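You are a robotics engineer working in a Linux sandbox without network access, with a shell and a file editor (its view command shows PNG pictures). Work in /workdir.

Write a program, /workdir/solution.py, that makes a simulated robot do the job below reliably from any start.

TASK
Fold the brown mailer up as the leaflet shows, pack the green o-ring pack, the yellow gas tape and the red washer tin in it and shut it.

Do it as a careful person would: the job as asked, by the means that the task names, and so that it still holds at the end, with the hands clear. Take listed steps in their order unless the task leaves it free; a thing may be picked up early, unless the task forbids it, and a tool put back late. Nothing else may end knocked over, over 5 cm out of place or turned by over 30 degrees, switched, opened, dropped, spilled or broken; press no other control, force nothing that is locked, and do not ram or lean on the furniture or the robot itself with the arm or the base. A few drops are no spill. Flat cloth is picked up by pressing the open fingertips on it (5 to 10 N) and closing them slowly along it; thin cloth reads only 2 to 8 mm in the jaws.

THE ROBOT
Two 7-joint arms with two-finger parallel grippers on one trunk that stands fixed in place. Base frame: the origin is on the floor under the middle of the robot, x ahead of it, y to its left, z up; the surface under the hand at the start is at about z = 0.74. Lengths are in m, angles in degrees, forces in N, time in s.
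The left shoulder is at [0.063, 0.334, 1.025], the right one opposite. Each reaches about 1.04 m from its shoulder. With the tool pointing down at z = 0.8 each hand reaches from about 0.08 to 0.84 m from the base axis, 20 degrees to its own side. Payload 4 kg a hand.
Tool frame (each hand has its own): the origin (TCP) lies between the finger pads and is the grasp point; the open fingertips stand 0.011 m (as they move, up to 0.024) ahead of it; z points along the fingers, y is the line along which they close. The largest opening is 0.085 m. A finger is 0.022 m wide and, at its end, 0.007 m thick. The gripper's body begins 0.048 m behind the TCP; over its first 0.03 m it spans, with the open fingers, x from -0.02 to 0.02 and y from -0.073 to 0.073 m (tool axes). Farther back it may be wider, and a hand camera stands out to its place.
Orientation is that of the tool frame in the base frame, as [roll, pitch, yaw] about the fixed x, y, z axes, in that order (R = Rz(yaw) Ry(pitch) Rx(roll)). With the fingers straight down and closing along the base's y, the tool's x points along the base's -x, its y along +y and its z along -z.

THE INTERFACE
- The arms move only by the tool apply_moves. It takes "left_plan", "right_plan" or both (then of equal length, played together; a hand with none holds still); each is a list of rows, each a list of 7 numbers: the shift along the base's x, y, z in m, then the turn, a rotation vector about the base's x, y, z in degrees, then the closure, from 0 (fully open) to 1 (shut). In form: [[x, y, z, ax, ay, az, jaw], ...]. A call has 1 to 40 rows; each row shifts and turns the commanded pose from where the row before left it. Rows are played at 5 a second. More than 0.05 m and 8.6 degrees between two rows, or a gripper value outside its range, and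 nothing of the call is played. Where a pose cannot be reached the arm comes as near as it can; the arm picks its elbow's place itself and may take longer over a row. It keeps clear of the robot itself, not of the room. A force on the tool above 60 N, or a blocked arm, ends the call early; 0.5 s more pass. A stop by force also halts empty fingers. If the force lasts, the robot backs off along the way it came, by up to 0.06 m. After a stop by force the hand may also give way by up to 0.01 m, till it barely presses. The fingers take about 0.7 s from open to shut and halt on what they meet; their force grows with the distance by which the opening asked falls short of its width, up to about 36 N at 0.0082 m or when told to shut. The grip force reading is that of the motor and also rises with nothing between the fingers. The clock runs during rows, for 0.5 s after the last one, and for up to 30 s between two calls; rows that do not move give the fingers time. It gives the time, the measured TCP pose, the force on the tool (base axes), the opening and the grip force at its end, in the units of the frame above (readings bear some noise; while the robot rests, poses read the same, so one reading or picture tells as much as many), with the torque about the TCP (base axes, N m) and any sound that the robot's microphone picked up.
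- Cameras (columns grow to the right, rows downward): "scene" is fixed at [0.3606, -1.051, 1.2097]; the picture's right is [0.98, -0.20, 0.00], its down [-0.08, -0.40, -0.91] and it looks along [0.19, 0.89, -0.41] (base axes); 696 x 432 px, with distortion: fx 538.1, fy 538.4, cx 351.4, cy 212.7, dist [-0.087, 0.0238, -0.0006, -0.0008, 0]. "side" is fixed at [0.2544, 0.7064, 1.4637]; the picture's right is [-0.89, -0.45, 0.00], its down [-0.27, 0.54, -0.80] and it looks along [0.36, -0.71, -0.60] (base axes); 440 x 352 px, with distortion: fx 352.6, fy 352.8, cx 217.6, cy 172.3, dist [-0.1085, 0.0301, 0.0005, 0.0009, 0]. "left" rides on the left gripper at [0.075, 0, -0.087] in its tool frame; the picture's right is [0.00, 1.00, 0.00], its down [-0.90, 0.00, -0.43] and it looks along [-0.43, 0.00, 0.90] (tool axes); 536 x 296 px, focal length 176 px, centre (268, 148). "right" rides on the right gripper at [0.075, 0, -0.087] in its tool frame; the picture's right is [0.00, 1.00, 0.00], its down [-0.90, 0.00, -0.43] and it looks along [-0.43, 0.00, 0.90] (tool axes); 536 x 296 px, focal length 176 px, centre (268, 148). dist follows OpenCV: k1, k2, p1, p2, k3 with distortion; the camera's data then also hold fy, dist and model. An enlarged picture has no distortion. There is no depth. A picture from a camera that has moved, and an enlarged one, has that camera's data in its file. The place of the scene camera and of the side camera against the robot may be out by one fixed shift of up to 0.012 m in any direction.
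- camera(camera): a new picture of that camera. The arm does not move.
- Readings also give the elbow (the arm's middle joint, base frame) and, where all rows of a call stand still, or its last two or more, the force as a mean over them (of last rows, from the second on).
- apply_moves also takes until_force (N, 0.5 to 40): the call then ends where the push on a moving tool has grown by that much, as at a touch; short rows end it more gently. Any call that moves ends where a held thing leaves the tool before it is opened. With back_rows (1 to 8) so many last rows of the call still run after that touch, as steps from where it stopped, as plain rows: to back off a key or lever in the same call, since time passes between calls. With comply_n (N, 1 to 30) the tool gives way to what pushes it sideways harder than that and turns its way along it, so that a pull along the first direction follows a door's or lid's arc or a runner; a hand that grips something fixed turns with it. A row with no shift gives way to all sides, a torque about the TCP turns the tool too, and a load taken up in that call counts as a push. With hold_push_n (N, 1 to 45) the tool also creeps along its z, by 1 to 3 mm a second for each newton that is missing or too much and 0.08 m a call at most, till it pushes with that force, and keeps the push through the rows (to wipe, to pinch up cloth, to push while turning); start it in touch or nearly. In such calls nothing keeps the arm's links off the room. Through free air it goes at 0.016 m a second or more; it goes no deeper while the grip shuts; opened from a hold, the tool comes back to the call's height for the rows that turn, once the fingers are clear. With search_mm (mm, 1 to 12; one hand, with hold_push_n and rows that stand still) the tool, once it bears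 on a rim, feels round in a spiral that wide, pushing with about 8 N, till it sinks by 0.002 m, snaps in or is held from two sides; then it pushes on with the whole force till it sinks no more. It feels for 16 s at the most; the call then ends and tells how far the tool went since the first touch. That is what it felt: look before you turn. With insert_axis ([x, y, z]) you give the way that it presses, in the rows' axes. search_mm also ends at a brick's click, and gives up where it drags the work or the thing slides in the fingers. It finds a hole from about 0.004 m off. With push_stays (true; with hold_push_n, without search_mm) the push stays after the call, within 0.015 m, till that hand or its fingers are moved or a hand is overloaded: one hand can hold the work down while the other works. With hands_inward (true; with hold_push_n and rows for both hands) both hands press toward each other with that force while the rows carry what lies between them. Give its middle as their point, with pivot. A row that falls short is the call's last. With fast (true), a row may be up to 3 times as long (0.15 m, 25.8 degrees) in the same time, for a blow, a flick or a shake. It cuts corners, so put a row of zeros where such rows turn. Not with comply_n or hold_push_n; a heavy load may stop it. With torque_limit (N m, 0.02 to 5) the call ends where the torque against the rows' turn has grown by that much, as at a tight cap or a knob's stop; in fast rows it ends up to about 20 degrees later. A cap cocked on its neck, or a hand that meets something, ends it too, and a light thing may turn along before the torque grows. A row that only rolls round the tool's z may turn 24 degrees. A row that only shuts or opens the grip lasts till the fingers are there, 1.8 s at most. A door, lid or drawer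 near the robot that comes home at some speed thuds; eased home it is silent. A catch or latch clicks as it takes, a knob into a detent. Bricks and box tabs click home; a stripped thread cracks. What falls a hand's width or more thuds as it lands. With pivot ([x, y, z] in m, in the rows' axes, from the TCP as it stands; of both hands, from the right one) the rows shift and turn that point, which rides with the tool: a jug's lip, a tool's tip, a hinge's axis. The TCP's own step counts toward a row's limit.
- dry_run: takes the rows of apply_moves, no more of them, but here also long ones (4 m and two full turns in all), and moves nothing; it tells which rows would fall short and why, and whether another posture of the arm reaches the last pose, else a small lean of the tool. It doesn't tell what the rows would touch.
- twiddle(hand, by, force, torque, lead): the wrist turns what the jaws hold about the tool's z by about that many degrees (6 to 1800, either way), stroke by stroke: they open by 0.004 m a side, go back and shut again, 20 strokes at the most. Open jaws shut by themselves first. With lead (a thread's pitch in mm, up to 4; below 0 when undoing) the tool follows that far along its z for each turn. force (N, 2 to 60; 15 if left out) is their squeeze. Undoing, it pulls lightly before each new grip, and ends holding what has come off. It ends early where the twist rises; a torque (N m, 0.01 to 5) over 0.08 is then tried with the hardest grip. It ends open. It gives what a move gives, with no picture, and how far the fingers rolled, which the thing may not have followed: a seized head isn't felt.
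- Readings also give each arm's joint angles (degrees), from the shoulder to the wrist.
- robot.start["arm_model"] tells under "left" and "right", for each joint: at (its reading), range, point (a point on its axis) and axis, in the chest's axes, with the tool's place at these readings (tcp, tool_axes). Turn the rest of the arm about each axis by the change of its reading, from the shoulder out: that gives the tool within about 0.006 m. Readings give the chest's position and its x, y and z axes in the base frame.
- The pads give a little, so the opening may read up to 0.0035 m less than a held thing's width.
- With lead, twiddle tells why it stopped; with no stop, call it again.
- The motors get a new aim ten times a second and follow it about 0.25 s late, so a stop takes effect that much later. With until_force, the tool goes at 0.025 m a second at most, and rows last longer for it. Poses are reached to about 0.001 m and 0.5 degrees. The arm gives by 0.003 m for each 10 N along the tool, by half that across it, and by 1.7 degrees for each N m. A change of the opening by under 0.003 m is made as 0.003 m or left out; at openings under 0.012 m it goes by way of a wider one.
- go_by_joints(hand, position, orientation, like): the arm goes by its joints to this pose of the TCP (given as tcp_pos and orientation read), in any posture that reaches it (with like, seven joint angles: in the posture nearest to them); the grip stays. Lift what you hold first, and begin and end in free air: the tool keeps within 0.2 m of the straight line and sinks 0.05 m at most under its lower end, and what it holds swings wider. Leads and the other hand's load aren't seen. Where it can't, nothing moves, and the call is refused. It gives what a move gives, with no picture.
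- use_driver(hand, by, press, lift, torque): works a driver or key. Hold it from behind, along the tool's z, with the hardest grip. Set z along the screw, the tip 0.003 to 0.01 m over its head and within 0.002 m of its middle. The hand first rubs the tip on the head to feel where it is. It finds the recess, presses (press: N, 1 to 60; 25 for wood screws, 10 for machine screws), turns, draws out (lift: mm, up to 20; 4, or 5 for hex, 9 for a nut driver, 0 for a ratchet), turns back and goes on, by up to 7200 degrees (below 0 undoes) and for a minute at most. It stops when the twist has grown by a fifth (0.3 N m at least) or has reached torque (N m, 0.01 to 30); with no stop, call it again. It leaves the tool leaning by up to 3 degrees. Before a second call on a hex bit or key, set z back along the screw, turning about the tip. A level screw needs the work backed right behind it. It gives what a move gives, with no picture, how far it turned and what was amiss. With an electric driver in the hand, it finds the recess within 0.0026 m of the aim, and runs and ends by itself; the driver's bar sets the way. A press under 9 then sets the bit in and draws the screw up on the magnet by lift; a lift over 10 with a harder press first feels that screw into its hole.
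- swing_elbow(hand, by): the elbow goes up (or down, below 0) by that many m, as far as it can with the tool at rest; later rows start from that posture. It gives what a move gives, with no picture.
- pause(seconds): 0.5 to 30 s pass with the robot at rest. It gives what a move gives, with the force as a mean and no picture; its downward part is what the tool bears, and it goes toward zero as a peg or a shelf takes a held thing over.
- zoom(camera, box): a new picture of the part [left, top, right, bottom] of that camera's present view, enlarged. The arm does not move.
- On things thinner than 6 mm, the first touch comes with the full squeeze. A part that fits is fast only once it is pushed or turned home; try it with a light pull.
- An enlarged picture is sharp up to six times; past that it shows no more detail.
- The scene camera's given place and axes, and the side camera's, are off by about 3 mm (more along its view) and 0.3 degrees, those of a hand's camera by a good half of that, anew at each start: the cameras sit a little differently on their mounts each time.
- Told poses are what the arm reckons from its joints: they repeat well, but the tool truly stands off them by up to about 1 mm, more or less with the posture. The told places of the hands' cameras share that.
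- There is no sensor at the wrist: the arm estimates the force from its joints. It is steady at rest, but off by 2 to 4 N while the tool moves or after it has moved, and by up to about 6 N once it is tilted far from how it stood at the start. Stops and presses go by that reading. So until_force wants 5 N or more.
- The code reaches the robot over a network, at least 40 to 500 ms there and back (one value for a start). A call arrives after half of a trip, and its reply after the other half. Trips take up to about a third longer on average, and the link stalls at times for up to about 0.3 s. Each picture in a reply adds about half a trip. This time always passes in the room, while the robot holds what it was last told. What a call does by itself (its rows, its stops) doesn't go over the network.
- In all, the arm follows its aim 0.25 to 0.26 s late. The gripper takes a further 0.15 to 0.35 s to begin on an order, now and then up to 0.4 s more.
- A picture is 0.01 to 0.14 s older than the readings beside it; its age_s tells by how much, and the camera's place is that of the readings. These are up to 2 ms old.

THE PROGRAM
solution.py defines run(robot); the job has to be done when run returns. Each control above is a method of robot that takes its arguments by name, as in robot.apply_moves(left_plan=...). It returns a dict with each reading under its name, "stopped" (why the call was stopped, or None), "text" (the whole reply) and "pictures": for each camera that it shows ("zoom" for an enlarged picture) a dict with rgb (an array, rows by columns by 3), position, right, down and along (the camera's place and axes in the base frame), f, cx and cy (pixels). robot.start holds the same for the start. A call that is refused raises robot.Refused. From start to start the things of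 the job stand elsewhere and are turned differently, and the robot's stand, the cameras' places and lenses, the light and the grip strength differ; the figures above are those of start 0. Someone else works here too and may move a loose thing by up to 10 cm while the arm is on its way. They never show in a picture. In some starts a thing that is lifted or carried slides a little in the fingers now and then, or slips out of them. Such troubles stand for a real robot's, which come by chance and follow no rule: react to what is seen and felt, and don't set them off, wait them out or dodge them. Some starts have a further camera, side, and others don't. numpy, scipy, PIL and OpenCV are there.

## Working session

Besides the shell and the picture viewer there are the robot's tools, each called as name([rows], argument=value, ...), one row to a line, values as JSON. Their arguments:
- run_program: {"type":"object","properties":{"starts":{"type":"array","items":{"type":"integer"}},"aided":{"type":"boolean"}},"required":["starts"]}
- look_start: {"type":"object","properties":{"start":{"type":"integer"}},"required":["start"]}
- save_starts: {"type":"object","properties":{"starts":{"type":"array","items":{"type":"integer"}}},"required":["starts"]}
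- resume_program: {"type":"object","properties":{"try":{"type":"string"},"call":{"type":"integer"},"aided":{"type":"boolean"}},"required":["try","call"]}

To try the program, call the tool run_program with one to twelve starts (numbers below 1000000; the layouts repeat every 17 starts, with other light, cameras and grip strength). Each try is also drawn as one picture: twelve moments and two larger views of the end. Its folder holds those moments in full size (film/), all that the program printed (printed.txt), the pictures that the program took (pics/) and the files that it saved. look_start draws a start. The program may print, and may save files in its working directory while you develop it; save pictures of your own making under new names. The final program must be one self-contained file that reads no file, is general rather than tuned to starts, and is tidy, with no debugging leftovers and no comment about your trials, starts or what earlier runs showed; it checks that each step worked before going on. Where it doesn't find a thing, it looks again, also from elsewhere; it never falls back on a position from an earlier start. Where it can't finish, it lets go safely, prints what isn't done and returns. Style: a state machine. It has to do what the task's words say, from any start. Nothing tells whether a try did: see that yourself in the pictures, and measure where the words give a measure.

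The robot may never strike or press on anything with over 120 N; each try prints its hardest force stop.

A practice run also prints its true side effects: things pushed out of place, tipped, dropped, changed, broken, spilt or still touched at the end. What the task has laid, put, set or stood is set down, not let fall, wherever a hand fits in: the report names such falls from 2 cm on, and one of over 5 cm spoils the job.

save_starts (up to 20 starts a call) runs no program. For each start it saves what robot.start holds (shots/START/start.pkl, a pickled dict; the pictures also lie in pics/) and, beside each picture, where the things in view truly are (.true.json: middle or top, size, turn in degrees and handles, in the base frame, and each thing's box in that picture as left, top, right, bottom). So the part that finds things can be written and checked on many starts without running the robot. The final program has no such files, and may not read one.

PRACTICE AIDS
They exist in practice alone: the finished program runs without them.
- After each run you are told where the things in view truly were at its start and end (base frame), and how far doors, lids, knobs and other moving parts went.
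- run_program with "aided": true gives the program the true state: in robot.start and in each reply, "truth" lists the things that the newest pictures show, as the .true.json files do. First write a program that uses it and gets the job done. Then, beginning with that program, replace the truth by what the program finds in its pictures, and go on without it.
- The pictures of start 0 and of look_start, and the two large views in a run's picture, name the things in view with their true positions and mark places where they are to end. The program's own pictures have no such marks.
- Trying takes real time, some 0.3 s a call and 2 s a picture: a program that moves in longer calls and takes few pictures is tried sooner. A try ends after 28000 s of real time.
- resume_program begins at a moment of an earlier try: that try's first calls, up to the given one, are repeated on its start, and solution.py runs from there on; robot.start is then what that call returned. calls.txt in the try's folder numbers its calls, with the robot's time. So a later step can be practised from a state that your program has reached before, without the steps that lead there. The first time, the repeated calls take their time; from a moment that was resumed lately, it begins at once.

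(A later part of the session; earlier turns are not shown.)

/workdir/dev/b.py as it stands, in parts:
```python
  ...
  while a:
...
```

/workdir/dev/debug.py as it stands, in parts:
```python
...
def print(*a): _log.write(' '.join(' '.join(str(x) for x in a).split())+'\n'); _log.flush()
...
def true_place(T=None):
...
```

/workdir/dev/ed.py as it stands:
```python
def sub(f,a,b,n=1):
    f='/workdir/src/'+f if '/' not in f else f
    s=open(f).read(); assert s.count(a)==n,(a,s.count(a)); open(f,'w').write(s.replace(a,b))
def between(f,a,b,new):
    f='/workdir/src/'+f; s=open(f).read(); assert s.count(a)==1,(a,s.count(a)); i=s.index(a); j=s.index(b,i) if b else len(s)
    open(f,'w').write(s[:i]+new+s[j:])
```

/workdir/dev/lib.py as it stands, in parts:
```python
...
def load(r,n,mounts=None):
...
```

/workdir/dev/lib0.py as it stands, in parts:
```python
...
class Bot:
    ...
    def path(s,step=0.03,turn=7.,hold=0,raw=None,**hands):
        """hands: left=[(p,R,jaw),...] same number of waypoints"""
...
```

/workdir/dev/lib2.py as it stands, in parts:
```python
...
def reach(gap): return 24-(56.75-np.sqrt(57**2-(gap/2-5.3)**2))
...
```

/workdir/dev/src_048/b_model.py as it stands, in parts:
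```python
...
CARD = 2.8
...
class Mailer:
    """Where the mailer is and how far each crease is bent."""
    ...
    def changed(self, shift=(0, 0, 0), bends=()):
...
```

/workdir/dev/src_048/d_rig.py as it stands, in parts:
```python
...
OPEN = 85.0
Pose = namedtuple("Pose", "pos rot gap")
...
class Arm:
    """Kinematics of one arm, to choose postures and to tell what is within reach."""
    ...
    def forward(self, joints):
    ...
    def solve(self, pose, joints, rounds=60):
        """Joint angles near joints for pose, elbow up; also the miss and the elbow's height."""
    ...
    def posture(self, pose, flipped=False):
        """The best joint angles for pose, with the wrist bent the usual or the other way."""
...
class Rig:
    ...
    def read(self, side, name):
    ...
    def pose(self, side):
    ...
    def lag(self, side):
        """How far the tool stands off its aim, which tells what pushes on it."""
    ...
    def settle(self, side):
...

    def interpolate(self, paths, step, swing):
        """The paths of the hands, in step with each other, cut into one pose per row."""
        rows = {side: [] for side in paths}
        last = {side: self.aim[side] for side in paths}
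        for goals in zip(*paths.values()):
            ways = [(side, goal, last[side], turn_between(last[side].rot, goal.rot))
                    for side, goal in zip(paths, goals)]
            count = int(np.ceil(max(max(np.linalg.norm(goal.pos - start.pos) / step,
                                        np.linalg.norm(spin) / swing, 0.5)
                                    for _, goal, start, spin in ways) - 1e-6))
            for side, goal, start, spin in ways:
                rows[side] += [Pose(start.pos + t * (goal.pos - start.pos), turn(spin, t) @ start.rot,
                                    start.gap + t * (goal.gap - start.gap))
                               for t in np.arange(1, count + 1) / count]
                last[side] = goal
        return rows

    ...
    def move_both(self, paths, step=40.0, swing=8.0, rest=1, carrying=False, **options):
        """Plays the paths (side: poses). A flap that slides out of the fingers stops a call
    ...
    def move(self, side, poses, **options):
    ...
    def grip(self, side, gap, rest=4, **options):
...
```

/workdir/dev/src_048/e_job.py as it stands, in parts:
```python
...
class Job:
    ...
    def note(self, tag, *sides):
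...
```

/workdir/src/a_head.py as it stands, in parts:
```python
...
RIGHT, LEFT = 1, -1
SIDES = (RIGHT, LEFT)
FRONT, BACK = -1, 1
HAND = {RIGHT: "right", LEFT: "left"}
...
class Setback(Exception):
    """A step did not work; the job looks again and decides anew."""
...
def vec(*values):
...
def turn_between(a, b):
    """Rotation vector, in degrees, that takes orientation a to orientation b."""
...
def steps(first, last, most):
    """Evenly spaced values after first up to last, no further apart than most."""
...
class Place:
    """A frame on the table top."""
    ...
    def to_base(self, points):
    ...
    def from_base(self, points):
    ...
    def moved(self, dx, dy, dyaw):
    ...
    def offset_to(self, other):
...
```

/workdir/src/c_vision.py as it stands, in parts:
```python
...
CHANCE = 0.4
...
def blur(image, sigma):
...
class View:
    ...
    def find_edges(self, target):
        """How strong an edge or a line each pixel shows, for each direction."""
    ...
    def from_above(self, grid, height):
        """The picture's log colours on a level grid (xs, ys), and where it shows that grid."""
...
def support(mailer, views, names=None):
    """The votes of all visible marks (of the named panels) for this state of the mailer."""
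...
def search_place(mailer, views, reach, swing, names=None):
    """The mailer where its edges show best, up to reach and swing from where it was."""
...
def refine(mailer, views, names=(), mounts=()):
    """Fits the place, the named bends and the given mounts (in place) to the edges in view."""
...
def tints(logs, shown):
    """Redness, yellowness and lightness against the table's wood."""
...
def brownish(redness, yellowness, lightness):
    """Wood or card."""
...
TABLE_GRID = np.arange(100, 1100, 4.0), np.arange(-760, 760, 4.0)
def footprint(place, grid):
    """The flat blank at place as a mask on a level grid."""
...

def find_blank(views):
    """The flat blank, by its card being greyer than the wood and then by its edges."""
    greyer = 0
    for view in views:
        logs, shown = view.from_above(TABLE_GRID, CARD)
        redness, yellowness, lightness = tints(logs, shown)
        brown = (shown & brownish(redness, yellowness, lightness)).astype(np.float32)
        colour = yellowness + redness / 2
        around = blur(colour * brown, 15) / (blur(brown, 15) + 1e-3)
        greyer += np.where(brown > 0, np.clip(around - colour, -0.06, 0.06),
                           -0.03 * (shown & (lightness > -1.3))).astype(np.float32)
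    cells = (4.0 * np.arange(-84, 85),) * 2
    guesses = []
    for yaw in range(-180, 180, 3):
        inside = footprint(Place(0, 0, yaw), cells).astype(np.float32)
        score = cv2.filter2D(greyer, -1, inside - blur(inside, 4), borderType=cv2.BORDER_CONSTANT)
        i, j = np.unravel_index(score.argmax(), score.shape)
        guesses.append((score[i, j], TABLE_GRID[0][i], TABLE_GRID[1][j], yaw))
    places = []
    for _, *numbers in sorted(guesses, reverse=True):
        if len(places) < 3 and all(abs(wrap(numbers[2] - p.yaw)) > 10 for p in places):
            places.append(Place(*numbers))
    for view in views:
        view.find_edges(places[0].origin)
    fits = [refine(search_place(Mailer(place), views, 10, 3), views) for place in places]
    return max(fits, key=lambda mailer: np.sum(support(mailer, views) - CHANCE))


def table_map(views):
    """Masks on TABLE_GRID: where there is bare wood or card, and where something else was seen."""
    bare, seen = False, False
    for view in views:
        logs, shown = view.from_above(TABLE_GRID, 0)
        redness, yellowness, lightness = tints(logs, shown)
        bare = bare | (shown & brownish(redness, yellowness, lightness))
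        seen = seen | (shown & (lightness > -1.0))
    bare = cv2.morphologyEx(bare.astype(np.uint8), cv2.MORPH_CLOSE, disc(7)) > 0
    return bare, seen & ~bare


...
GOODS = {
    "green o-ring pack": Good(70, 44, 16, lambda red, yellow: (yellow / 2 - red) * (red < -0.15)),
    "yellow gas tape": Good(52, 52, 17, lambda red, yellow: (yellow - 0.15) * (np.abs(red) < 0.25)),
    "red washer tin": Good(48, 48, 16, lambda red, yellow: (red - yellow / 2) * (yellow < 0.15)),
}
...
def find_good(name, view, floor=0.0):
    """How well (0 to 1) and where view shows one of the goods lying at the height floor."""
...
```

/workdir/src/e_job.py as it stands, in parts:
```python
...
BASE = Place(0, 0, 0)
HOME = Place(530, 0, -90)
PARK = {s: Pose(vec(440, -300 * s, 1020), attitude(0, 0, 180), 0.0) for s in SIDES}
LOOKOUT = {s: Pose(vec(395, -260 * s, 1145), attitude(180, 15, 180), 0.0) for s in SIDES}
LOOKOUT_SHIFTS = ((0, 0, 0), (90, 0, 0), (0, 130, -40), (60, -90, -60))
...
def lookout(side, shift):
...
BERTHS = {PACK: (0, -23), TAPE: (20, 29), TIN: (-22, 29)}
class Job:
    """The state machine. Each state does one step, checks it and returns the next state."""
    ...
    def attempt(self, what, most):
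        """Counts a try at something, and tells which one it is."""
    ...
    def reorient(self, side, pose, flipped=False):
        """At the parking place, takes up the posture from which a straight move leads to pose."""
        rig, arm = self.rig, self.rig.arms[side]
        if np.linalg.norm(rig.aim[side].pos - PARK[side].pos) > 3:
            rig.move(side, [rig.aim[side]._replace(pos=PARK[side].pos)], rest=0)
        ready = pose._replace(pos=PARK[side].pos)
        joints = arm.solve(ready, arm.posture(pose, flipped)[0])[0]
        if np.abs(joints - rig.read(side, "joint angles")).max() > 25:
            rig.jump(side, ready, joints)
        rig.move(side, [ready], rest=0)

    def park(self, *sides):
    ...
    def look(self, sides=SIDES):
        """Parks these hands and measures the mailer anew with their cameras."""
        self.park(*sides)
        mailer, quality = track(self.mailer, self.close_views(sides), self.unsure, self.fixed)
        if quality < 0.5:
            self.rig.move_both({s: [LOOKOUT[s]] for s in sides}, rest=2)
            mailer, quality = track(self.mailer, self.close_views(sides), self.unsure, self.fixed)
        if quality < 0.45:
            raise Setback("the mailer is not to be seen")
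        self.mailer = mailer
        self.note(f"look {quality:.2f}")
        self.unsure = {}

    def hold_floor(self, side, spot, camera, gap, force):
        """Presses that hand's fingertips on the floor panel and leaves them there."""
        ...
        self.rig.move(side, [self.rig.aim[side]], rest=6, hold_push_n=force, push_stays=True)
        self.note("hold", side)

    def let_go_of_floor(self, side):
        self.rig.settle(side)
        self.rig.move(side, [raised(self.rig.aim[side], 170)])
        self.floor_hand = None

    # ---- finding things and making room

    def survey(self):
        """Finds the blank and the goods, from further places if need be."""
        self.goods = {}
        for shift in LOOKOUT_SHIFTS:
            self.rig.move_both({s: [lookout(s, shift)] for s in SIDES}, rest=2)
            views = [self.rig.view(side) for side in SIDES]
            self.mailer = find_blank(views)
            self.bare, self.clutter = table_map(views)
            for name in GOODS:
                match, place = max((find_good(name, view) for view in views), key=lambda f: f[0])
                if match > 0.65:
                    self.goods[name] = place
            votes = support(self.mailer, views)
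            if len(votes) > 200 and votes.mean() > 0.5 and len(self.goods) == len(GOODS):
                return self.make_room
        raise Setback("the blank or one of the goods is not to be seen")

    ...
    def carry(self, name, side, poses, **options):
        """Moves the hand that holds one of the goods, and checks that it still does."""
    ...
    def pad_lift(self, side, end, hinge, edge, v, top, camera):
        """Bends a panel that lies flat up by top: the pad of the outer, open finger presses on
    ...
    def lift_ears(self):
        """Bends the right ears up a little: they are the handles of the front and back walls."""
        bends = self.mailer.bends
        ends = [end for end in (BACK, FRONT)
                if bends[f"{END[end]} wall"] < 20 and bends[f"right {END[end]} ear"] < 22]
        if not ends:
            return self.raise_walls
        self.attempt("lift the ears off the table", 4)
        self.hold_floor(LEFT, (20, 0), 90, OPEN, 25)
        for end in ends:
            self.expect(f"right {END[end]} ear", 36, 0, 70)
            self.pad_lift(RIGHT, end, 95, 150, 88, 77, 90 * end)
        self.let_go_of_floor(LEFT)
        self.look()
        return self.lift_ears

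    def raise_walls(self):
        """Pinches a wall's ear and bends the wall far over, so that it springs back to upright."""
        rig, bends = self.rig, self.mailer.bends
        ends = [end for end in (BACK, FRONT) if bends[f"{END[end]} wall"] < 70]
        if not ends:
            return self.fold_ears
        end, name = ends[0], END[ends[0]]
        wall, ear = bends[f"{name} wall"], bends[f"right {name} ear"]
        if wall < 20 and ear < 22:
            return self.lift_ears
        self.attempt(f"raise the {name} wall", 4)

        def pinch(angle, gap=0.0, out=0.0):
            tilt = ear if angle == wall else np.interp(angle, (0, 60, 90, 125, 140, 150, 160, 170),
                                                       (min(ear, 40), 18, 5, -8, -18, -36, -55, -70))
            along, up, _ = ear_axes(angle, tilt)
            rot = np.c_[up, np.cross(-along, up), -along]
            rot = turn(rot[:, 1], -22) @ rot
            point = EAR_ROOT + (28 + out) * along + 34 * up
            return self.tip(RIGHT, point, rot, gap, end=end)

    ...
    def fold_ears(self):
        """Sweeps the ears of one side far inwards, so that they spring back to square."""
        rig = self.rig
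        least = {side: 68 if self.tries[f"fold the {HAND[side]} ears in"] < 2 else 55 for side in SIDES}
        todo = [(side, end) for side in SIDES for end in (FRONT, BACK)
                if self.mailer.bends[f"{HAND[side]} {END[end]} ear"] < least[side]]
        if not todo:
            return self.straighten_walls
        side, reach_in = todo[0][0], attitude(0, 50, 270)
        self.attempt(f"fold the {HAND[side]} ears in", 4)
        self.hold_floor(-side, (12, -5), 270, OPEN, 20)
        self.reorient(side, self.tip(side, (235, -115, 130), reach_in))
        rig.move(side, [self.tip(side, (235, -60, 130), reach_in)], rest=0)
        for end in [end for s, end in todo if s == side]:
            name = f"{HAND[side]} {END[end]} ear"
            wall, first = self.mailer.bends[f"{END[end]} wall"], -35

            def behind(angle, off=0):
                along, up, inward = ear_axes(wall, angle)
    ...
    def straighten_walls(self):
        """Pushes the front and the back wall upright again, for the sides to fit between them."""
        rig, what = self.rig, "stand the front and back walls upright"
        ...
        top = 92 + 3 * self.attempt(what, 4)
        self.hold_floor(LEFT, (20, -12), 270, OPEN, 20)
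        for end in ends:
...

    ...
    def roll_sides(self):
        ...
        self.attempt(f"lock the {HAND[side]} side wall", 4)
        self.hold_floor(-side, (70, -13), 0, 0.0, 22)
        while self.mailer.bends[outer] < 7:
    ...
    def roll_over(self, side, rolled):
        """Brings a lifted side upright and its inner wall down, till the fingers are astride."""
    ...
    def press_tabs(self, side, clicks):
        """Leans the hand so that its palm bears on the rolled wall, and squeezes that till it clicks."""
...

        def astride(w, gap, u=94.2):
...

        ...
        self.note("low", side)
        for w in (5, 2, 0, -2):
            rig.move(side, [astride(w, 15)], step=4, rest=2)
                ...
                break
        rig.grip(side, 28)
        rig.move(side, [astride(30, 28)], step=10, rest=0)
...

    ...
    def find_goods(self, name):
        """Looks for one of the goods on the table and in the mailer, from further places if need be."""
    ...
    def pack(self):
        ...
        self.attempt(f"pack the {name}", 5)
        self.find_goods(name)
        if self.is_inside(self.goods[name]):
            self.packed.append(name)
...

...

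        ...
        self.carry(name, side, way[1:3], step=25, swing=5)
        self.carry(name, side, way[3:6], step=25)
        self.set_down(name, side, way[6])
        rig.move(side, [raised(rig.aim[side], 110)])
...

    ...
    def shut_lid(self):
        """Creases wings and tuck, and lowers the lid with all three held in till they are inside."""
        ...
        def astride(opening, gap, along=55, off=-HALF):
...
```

```bash
cd /workdir; python3 - <<'E'
import sys; sys.path.insert(0,'dev')
from ed import *
V='c_vision.py'; J='e_job.py'; R='d_rig.py'
between(V,'def find_blank(','def table_map','''def distinctness(mailer, views):
    """How many more of its edges show for this place of the mailer than for places beside it."""
    beside = [support(mailer.changed((dx, dy, 0)), views) for dx in (-8, 8) for dy in (-8, 8)]
    return np.sum(support(mailer, views) - CHANCE) - np.sum(np.concatenate(beside) - CHANCE) / 4


def find_blank(views):
    """The flat blank, by its card being greyer than the wood and then by its edges."""
    greyer = 0
    for view in views:
        logs, shown = view.from_above(TABLE_GRID, CARD)
        redness, yellowness, lightness = tints(logs, shown)
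        brown = (shown & brownish(redness, yellowness, lightness)).astype(np.float32)
        colour = yellowness + redness / 2
        around = blur(colour * brown, 15) / (blur(brown, 15) + 1e-3)
        greyer += np.where(brown > 0, np.clip(around - colour, -0.06, 0.06),
                           -0.03 * (shown & (lightness > -1.3))).astype(np.float32)
    cells = (4.0 * np.arange(-84, 85),) * 2
    within_reach = np.hypot(*np.meshgrid(*TABLE_GRID, indexing="ij")) < 850
    guesses = []
    for yaw in range(-180, 180, 3):
        inside = footprint(Place(0, 0, yaw), cells).astype(np.float32)
        score = cv2.filter2D(greyer, -1, inside - blur(inside, 4), borderType=cv2.BORDER_CONSTANT)
        i, j = np.unravel_index(np.argmax(score * within_reach), score.shape)
        guesses.append((score[i, j], TABLE_GRID[0][i], TABLE_GRID[1][j], yaw))
    places = []
    for _, *numbers in sorted(guesses, reverse=True):
        place = Place(*numbers)
        if len(places) < 4 and all(np.any(np.abs(place.offset_to(p)) > (40, 40, 10)) for p in places):
            places.append(place)
    for view in views:
        view.find_edges(places[0].origin)
    fits = [refine(search_place(Mailer(place), views, 10, 3), views) for place in places]
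    return max(fits, key=lambda mailer: distinctness(mailer, views))


''')
sub(J,'''            votes = support(self.mailer, views)
            if len(votes) > 200 and votes.mean() > 0.5 and len(self.goods) == len(GOODS):
''','''            self.note(f"distinct {distinctness(self.mailer, views):.0f}")
            if distinctness(self.mailer, views) > 50 and len(self.goods) == len(GOODS):
''')
sub(R,'''    def interpolate(self''','''    def hover(self, poses):
        """Brings hands (side: pose) to rest in free air, where an aim that was lost under load shows."""
        for _ in range(2):
            self.move_both({side: [pose] for side, pose in poses.items()}, rest=2)
            astray = [side for side, pose in poses.items() if np.linalg.norm(self.lag(side)) > 1.5
                      or np.linalg.norm(turn_between(self.pose(side).rot, pose.rot)) > 1]
            if not astray:
                break
            for side in astray:
                self.settle(side)

    def interpolate(self''')
sub(J,"        rig.move(side, [ready], rest=0)\n","        rig.hover({side: ready})\n")
sub(J,"self.rig.move_both({s: [lookout(s, shift)] for s in SIDES}, rest=2)","self.rig.hover({s: lookout(s, shift) for s in SIDES})",2)
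sub(J,"self.rig.move_both({s: [LOOKOUT[s]] for s in sides}, rest=2)","self.rig.hover({s: LOOKOUT[s] for s in sides})")
sub(J,"self.hold_floor(-side, (70, -13), 0, 0.0, 22)","self.square_up()\n        self.hold_floor(-side, (60, -13), 0, 0.0, 30)")
sub(J,'''    # ---- finding things and making room
''','''    def square_up(self):
        """Slides the mailer back HOME by its floor, if it has strayed too far from there."""
        rig = self.rig
        for _ in range(3):
            if np.all(np.abs(self.mailer.place.offset_to(HOME) + (9, 0, 0)) < (19, 25, 6)):
                return
            self.hold_floor(LEFT, (0, -5), 270, OPEN, 12)
            place, hand = self.mailer.place, rig.pose(LEFT)
            way = place.offset_to(HOME)
            stops = [place.moved(*(share * (way + np.sign(way) * (2, 2, 1)))) for share in steps(0, 1, 0.25)]
            rig.move(LEFT, [Pose(stop.to_base(place.from_base(hand.pos)), stop.axes @ place.axes.T @ hand.rot, OPEN)
                            for stop in stops], step=8, swing=2, rest=3, hold_push_n=12)
            self.mailer = self.mailer.changed(way)
            self.note("squared", LEFT)
            self.let_go_of_floor(LEFT)
            self.look()

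    # ---- finding things and making room
''')
sub(J,'''        self.hold_floor(LEFT, (20, 0), 90, OPEN, 25)''','''        self.square_up()
        self.hold_floor(LEFT, (20, 0), 90, OPEN, 25)''')
sub(J,'''        self.attempt(f"raise the {name} wall", 4)
''','''        self.attempt(f"raise the {name} wall", 4)
        self.square_up()
''')
sub(J,'''        self.hold_floor(-side, (12, -5), 270, OPEN, 20)''','''        self.square_up()
        self.hold_floor(-side, (12, -5), 270, OPEN, 25)''')
sub(J,'''        self.hold_floor(LEFT, (20, -12), 270, OPEN, 20)''','''        self.square_up()
        self.hold_floor(LEFT, (20, -12), 270, OPEN, 20)''')
sub(J,'''        self.find_goods(name)
        if self.is_inside''','''        if not self.packed:
            self.square_up()
        self.find_goods(name)
        if self.is_inside''')
between(J,'''        for w in (5, 2, 0, -2):''','''        rig.grip(side, 28)''','''        for w in (4, 1, -1, -3, -5, -7):
            home = rig.clicks >= clicks
            rig.move(side, [astride(w, 15)], step=4, rest=2)
            self.note(f"palm {w}", side)
            rig.grip(side, 0, rest=5)
            self.note("shut", side)
            rig.grip(side, 15, rest=6)
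            self.note("eased", side)
            if home:
                break
''')
sub(J,'''        self.carry(name, side, way[3:6], step=25)
''','''        self.carry(name, side, way[3:6], step=25, rest=2)
        match, place = find_good(name, rig.view(side), CARD + 90)
        self.note(f"in hand {match:.2f} {place and self.mailer.place.from_base(place.origin)}", side)
        if match > 0.6 and np.linalg.norm(self.mailer.place.from_base(place.origin)[:2] - BERTHS[name]) > 11:
            raise Setback(f"the {name} has shifted in the fingers")
''')
E
cat > dev/t8.py <<'E'
"""find_blank on saved survey view pairs"""
exec(open('/workdir/dev/lib.py').read())
import re
for pat in sys.argv[1:]:
 for d in sorted(glob.glob('/workdir/runs/'+pat+'*')):
  r=os.path.basename(d); o=''
  ns=[int(m[1]) for l in open(d+'/log.txt') if (m:=re.match(r'#(\d+) survey ->',l))][:6]
  for n in ns:
    V=[load(r,i) for i in (n-1,n)]; tp=true_place({k:v for w in V for k,v in w.things.items()})
    m=find_blank(V); o+=f' {distinctness(m,V):.0f}'+('!' if np.abs(tp.offset_to(m.place)).max()>8 else '')
  print(r,o)
E
time python3 dev/t8.py 050 044 043; python3 dev/t1.py; grep -h "ears -> \|walls -> \|sides -> " runs/050*/log.txt | grep -v "\(\w*\) -> \1 " | cut -d' ' -f2,6-9 | cut -d'e' -f1-4 | cut -c1-40 | tr '\n' ' '
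```

```text
050_start0  160 160 184! 181!
050_start2  171 168 217 210 216 215
050_start3  137 139 136 135 161 156
050_start5  162 165 165 189 176
050_start6  162 161 159 156 193! 207!
050_start7  214 216 214 205! 195!
044_start1  166 166 165 183
044_start11  189 186 182 183 186! 171
044_start4  158 157 161
043_start11 
043_start14 
0 2.1s [-1.   -3.63 -0.16] sup 0.70/822 | 0.94 -1,-1,0 | 0.93 0,-2 | 0.94 -1,-5 0.2s
1 2.2s [-2.32 -1.08  0.26] sup 0.68/822 | 0.95 -1,-1,1 | 0.89 2,-1 | 0.94 -1,1 0.2s
2 2.2s [-0.29  1.34 -0.07] sup 0.62/822 | 0.94 1,-1,-2 | 0.92 -1,-2 | 0.94 -0,3 0.2s
3 2.2s [ 1.08 -3.62  0.28] sup 0.64/822 | 0.95 2,-2,1 | 0.92 2,-3 | 0.95 3,1 0.2s
4 2.3s [2.46 2.42 0.03] sup 0.73/822 | 0.94 -2,1,0 | 0.88 5,-1 | 0.94 5,8 0.2s
5 2.3s [-0.6   1.94 -0.24] sup 0.68/634 | 0.94 -0,0,1 | 0.60 12,4 | 0.94 2,3 0.2s
6 2.3s [-0.67 -0.89  0.02] sup 0.70/822 | 0.94 -2,1,2 | 0.93 -1,2 | 0.94 0,1 0.3s
7 2.3s [ 4.37 -3.19  0.22] sup 0.71/761 | 0.93 1,-2,0 | 0.94 3,-1 | 0.93 6,0 0.2s
8 2.2s [0.04 1.88 0.56] sup 0.62/814 | 0.93 0,2,-2 | 0.76 -2,-2 | 0.64 -7,10 0.2s
9 2.2s [ 1.41 -2.17 -0.04] sup 0.69/822 | 0.94 4,-8,1 | 0.91 4,-3 | 0.49 -7,8 0.2s
10 2.3s [-2.49 -1.3   0.32] sup 0.65/822 | 0.95 2,-1,-1 | 0.84 8,1 | 0.95 -1,-1 0.2s
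11 2.5s [-1.32 -0.06 -0.05] sup 0.71/764 | 0.94 1,-2,1 | 0.94 1,-1 | 0.95 -1,-1 0.3s
12 2.4s [-1.15 -1.35  0.15] sup 0.60/822 | 0.95 -3,-2,0 | 0.89 -4,-1 | 0.95 -3,-0 0.3s
13 2.3s [-0.64 -3.8  -0.14] sup 0.69/822 | 0.94 -1,-1,0 | 0.85 -0,-1 | 0.94 2,-5 0.2s
14 2.4s [-4.98 -0.95 -0.1 ] sup 0.73/805 | 0.94 -0,1,0 | 0.96 2,1 | 0.95 -1,2 0.3s
15 2.3s [ 3.74 -2.38  0.1 ] sup 0.64/762 | 0.95 1,0,0 | 0.81 -1,-0 | 0.94 1,0 0.2s
16 2.4s [-2.61  3.63 -0.41] sup 0.70/818 | 0.94 3,3,-1 | 0.93 -1,1 | 0.92 1,9 0.3s
lift_ears at=[ 5. -5. 0.] raise_walls at=[ 8. -3. -1.] fold_ears at=[ 7. 3. -10.] straighten_walls at=[ 6. 3. -11.] straighten_walls at=[ 7. 3. -11.] straighten_walls at=[ 5. -0. -13.] roll_sides at=[ 7. 1. -12.] lift_ears at=[ 1. 5. -1.] raise_walls at=[ 7. 2. -2.] fold_ears at=[ 7. 5. -6.] straighten_walls at=[ 6. 6. -7.] roll_sides at=[ 5. 7. -5.] lift_ears at=[ 2. -5. 2.] raise_walls at=[ 8. -9. 0.] fold_ears at=[ 8. -7. 0.] straighten_walls at=[ 8. -9. -1.] roll_sides at=[10. -9. -0.] err=[ lift_ears at=[ 7. 3. -2.] raise_walls at=[ 6. 0. -2.] fold_ears at=[ 7. 4. -3.] straighten_walls at=[ 7. 1. -4.] roll_sides at=[ 9. 2. -4.] lift_ears at=[0. 3. 1.] err=[ raise_walls at=[ 7. 2. -1.] fold_ears at=[ 8. -4. 5.] straighten_walls at=[12. -3. 8.] err=[ roll_sides at=[13. -2. 8.] err=[ 
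real	1m58.329s
user	1m57.386s
sys	0m0.465s
```

```bash
cd /workdir; cat > dev/reach.py <<'E'
"""kinematic dry run of the states over places of the mailer"""
exec(open('/workdir/dev/lib.py').read())
import traceback,itertools
S=pickle.load(open('/workdir/shots/0/start.pkl','rb'))
class Dry(Rig):
    def __init__(s):
        chest=1000*np.array(S['chest position']); s.arms={k:Arm(S['arm_model'][HAND[k]],chest) for k in SIDES}
        s.aim=dict(PARK); s.q={k:s.arms[k].posture(PARK[k])[0] for k in SIDES}; s.clicks=0; s.bad={}
    def pose(s,k): return s.aim[k]
    def gap(s,k): return s.fake_gap
    def read(s,k,n): return s.q[k] if n=='joint angles' else np.zeros(3)
    def jump(s,k,pose,j): s.aim[k]=pose; s.q[k]=j
    def move_both(s,paths,**o):
        for k,rows in s.interpolate(paths,30,15).items():
            for p in rows:
                s.q[k],miss,_=s.arms[k].solve(p,s.q[k],12)
                if miss>2.5:
                    f=[x for x in traceback.extract_stack() if x.filename=='<string>' and x.name not in('move','move_both','grip')][-1]
                    a=s.arms[k]; j=np.minimum(s.q[k]-a.low,a.high-s.q[k]).argmin()+1
                    key=(f.name,f.lineno-OFF,HAND[k][0],int(j)); s.bad[key]=max(s.bad.get(key,0),round(miss))
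            s.aim[k]=rows[-1]
OFF=sum(len(open(f).read().split('\n'))-1 for f in sorted(glob.glob('/workdir/src/[a-d]_*.py')))
def run_one(name,place):
    j=Job.__new__(Job); j.rig=Dry(); j.unsure={}; j.tries=Counter(); j.fixed=[]; j.packed=[]; j.goods={}; j.note=lambda *a:None
    j.look=lambda sides=SIDES:j.park(*sides); j.square_up=lambda:None; j.rig.fake_gap=2.7
    j.mailer=Mailer(place); b=j.mailer.bends
    if name=='lift': j.lift_ears()
    if name=='raise':
        b['right back ear']=b['right front ear']=37; j.raise_walls(); j.raise_walls()
    if name=='fold': b['back wall']=b['front wall']=88; j.fold_ears(); j.fold_ears()
    if name=='straight': b['back wall']=b['front wall']=80; j.straighten_walls()
    if name=='roll':
        for side in SIDES:
            j.hold_floor(-side,(60,-13),0,0.0,30); j.pad_lift(side, BACK, 98, 240, -8, 58, 270); j.look([side]); j.roll_over(side,False); j.press_tabs(side,2); j.let_go_of_floor(-side); j.look()
    if name=='lid':
        b['back wall']=89; c=j.clamp_wing
        def cw(s): j.rig.fake_gap=7; c(s)
        j.clamp_wing=cw; j.shut_lid()
    return j.rig.bad
if __name__=='__main__':
  for name in sys.argv[1:]:
    for d in [(0,0,0),(-10,25,6),(-10,-25,6),(-10,25,-6),(-10,-25,-6),(28,25,6),(28,-25,-6)]:
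        print(name,d,run_one(name,HOME.moved(*d)),flush=True)
E
(python3 dev/reach.py lift raise straight > /tmp/r1 2>&1 & python3 dev/reach.py fold roll lid > /tmp/r2 2>&1; wait); grep -v "{}" /tmp/r1 /tmp/r2 -h | cut -c1-250
```

```text
raise (-10, 25, 6) {('raise_walls', 494, 'r', 6): 15}
raise (-10, -25, 6) {('hover', -112, 'r', 5): 50, ('raise_walls', 494, 'r', 5): 46, ('raise_walls', 494, 'r', 7): 16, ('raise_walls', 494, 'r', 4): 63, ('raise_walls', 494, 'r', 6): 23}
raise (-10, 25, -6) {('raise_walls', 494, 'r', 4): 95, ('raise_walls', 495, 'r', 4): 71, ('raise_walls', 496, 'r', 4): 58, ('raise_walls', 508, 'r', 4): 33}
raise (-10, -25, -6) {('raise_walls', 494, 'r', 4): 66, ('raise_walls', 495, 'r', 4): 61, ('raise_walls', 496, 'r', 4): 55, ('raise_walls', 508, 'r', 4): 26, ('raise_walls', 508, 'r', 7): 692, ('raise_walls', 513, 'r', 7): 628, ('raise_walls', 514, '
raise (28, 25, 6) {('raise_walls', 494, 'r', 6): 14, ('raise_walls', 494, 'r', 4): 129, ('raise_walls', 495, 'r', 4): 90, ('raise_walls', 496, 'r', 4): 91, ('raise_walls', 508, 'r', 4): 82, ('raise_walls', 508, 'r', 7): 652, ('raise_walls', 508, 'r',
straight (-10, 25, -6) {('straighten_walls', 582, 'r', 4): 60, ('straighten_walls', 586, 'r', 4): 64}
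straight (-10, -25, -6) {('straighten_walls', 582, 'r', 4): 46, ('straighten_walls', 586, 'r', 4): 48}
straight (28, 25, 6) {('straighten_walls', 582, 'r', 4): 65, ('straighten_walls', 586, 'r', 4): 57}
roll (0, 0, 0) {('roll_over', 647, 'r', 7): 8, ('roll_over', 647, 'l', 7): 7}
roll (-10, 25, 6) {('roll_over', 647, 'r', 7): 5, ('roll_over', 647, 'l', 7): 9}
roll (-10, -25, 6) {('roll_over', 647, 'l', 7): 23, ('roll_over', 649, 'l', 7): 8}
roll (-10, 25, -6) {('roll_over', 647, 'r', 7): 24, ('roll_over', 649, 'r', 7): 9}
roll (-10, -25, -6) {('roll_over', 647, 'r', 7): 10, ('roll_over', 647, 'l', 7): 4}
roll (28, 25, 6) {('roll_over', 647, 'r', 7): 7, ('roll_over', 647, 'l', 7): 12}
roll (28, -25, -6) {('roll_over', 647, 'r', 7): 14, ('roll_over', 647, 'l', 7): 6}
lid (0, 0, 0) {('shut_lid', 851, 'r', 7): 37, ('shut_lid', 851, 'l', 7): 38}
lid (-10, 25, 6) {('crease_tuck', 820, 'r', 4): 89, ('crease_tuck', 822, 'r', 4): 15, ('shut_lid', 851, 'r', 7): 24, ('shut_lid', 851, 'l', 7): 55}
lid (-10, -25, 6) {('shut_lid', 851, 'r', 7): 8, ('shut_lid', 851, 'l', 7): 106, ('shut_lid', 851, 'l', 6): 431, ('release_wing', 808, 'l', 4): 564, ('release_wing', 808, 'l', 6): 452, ('reorient', 156, 'l', 7): 329}
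lid (-10, 25, -6) {('shut_lid', 851, 'r', 7): 107, ('shut_lid', 851, 'r', 6): 431, ('shut_lid', 851, 'l', 7): 8, ('release_wing', 808, 'r', 4): 564, ('release_wing', 808, 'r', 6): 450, ('shut_lid', 864, 'r', 7): 276}
lid (-10, -25, -6) {('shut_lid', 851, 'r', 7): 55, ('shut_lid', 851, 'l', 7): 24}
lid (28, 25, 6) {('shut_lid', 836, 'r', 4): 22, ('crease_tuck', 820, 'r', 4): 227, ('crease_tuck', 822, 'r', 4): 209, ('shut_lid', 851, 'r', 7): 25, ('shut_lid', 851, 'l', 7): 61}
lid (28, -25, -6) {('crease_tuck', 820, 'r', 4): 58, ('shut_lid', 851, 'r', 7): 60, ('shut_lid', 851, 'l', 7): 25}
```

```bash
cd /workdir; cat > dev/reach2.py <<'E'
"""margin of the wrist against the elbow's folding limit, per source line"""
src=open('/workdir/dev/reach.py').read().split("if __name__")[0]; exec(src)
a=Dry().arms[RIGHT]; q=a.zero.copy(); q[3]=a.high[3]+2; tcp,rot,P,_=a.forward(q); W=(P[5]-tcp)@rot; DMIN=np.linalg.norm(P[5]-P[1]); print(W,DMIN,a.low,a.high)
def mb(s,paths,**o):
    for k,rows in s.interpolate(paths,30,15).items():
        d=min(np.linalg.norm(p.pos+W[2]*p.rot[:,2]-s.arms[k].points[1]) for p in rows)-DMIN
        f=[x for x in traceback.extract_stack() if x.filename=='<string>' and x.name not in('move','move_both','grip','hover')][-1]
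        key=(f.name[:8],f.lineno-OFF,HAND[k][0])
        if d<15: s.bad[key]=min(s.bad.get(key,99),round(d))
        s.aim[k]=rows[-1]
Dry.move_both=mb; Job.reorient=lambda j,side,pose,flipped=False: j.rig.move(side,[pose._replace(pos=PARK[side].pos)])
for name in sys.argv[1:]:
    for d in [(0,0,0),(-10,0,0),(0,0,-6),(0,0,6),(0,-25,0),(0,25,0),(10,0,-6)]:
        print(name,d,run_one(name,HOME.moved(*d)),flush=True)
E
python3 dev/reach2.py lift raise straight fold roll lid | grep -v "{}"; sed -n '494,496p;508p;513,514p;582p;586p' src/e_job.py
```

```text
[   0.11   -0.1  -309.5 ] 247.29630170499934 [-173. -124. -173.    4. -173. -115. -173.] [173. 124. 173. 143. 173. 115. 173.]
raise (-10, 0, 0) {('raise_wa', 494, 'r'): 6, ('raise_wa', 495, 'r'): 7, ('raise_wa', 496, 'r'): 8}
raise (0, 0, -6) {('raise_wa', 494, 'r'): -31, ('raise_wa', 495, 'r'): -24, ('raise_wa', 496, 'r'): -19, ('raise_wa', 508, 'r'): -4}
raise (0, 25, 0) {('raise_wa', 494, 'r'): 10, ('raise_wa', 495, 'r'): 13}
raise (10, 0, -6) {('raise_wa', 494, 'r'): -21, ('raise_wa', 495, 'r'): -14, ('raise_wa', 496, 'r'): -9, ('raise_wa', 508, 'r'): 5}
straight (0, 0, -6) {('straight', 582, 'r'): -16, ('straight', 586, 'r'): -16, ('straight', 581, 'r'): 9}
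straight (10, 0, -6) {('straight', 582, 'r'): -6, ('straight', 586, 'r'): -6}
        rig.move(RIGHT, [outside, pinch(wall, 26, 45)], rest=0)
        rig.move(RIGHT, [pinch(wall, 26)], step=20)
        rig.grip(RIGHT, 0, rest=5)
            rig.move(RIGHT, [pinch(angle) for angle in steps(reached, goal, 5)], rest=2)
        rig.move(RIGHT, [pinch(angle) for angle in steps(reached, 92, 5)], rest=2)
        rig.grip(RIGHT, 22)
            rig.move(RIGHT, away + [outside(first, 8, 110), outside(first, 8), outside(first)])
            rig.move(RIGHT, away[::-1])
```

```bash
cd /workdir; python3 - <<'E'
import sys; sys.path.insert(0,'dev')
from ed import *
J='e_job.py'
sub(J,"HOME = Place(530, 0, -90)\n","HOME = Place(530, 0, -90)\nBENCH = Place(538, 0, -88)\n")
sub(J,'''    def square_up(self):
        """Slides the mailer back HOME by its floor, if it has strayed too far from there."""
        rig = self.rig
        for _ in range(3):
            if np.all(np.abs(self.mailer.place.offset_to(HOME) + (9, 0, 0)) < (19, 25, 6)):
                return
''','''    def square_up(self, slack=1.5):
        """Slides the empty mailer by its floor to BENCH, if it has strayed too far from there."""
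        rig = self.rig
        for _ in range(3):
            if self.packed or np.all(np.abs(self.mailer.place.offset_to(BENCH)) < slack * vec(15, 20, 4.5)):
                return
''')
sub(J,"way = place.offset_to(HOME)\n            stops","way = place.offset_to(BENCH)\n            stops")
sub(J,'''wall", 4)
        self.square_up()
''' .replace('wall", 4)','''raise the {name} wall", 4)'''),'''raise the {name} wall", 4)
        self.square_up(0.6 if end == FRONT else 1.5)
''')
sub(J,'''        self.square_up()
        self.hold_floor(LEFT, (20, -12)''','''        self.square_up(1)
        self.hold_floor(LEFT, (20, -12)''')
sub(J,'''        if not self.packed:
            self.square_up()
''','''        self.square_up(1)
''')
sub(J,'''        self.look()
        return self.interrupted''','''        self.look()
        self.square_up(0.6)
        return self.interrupted''')
E
python3 dev/b.py
```

```text
(no output)
```

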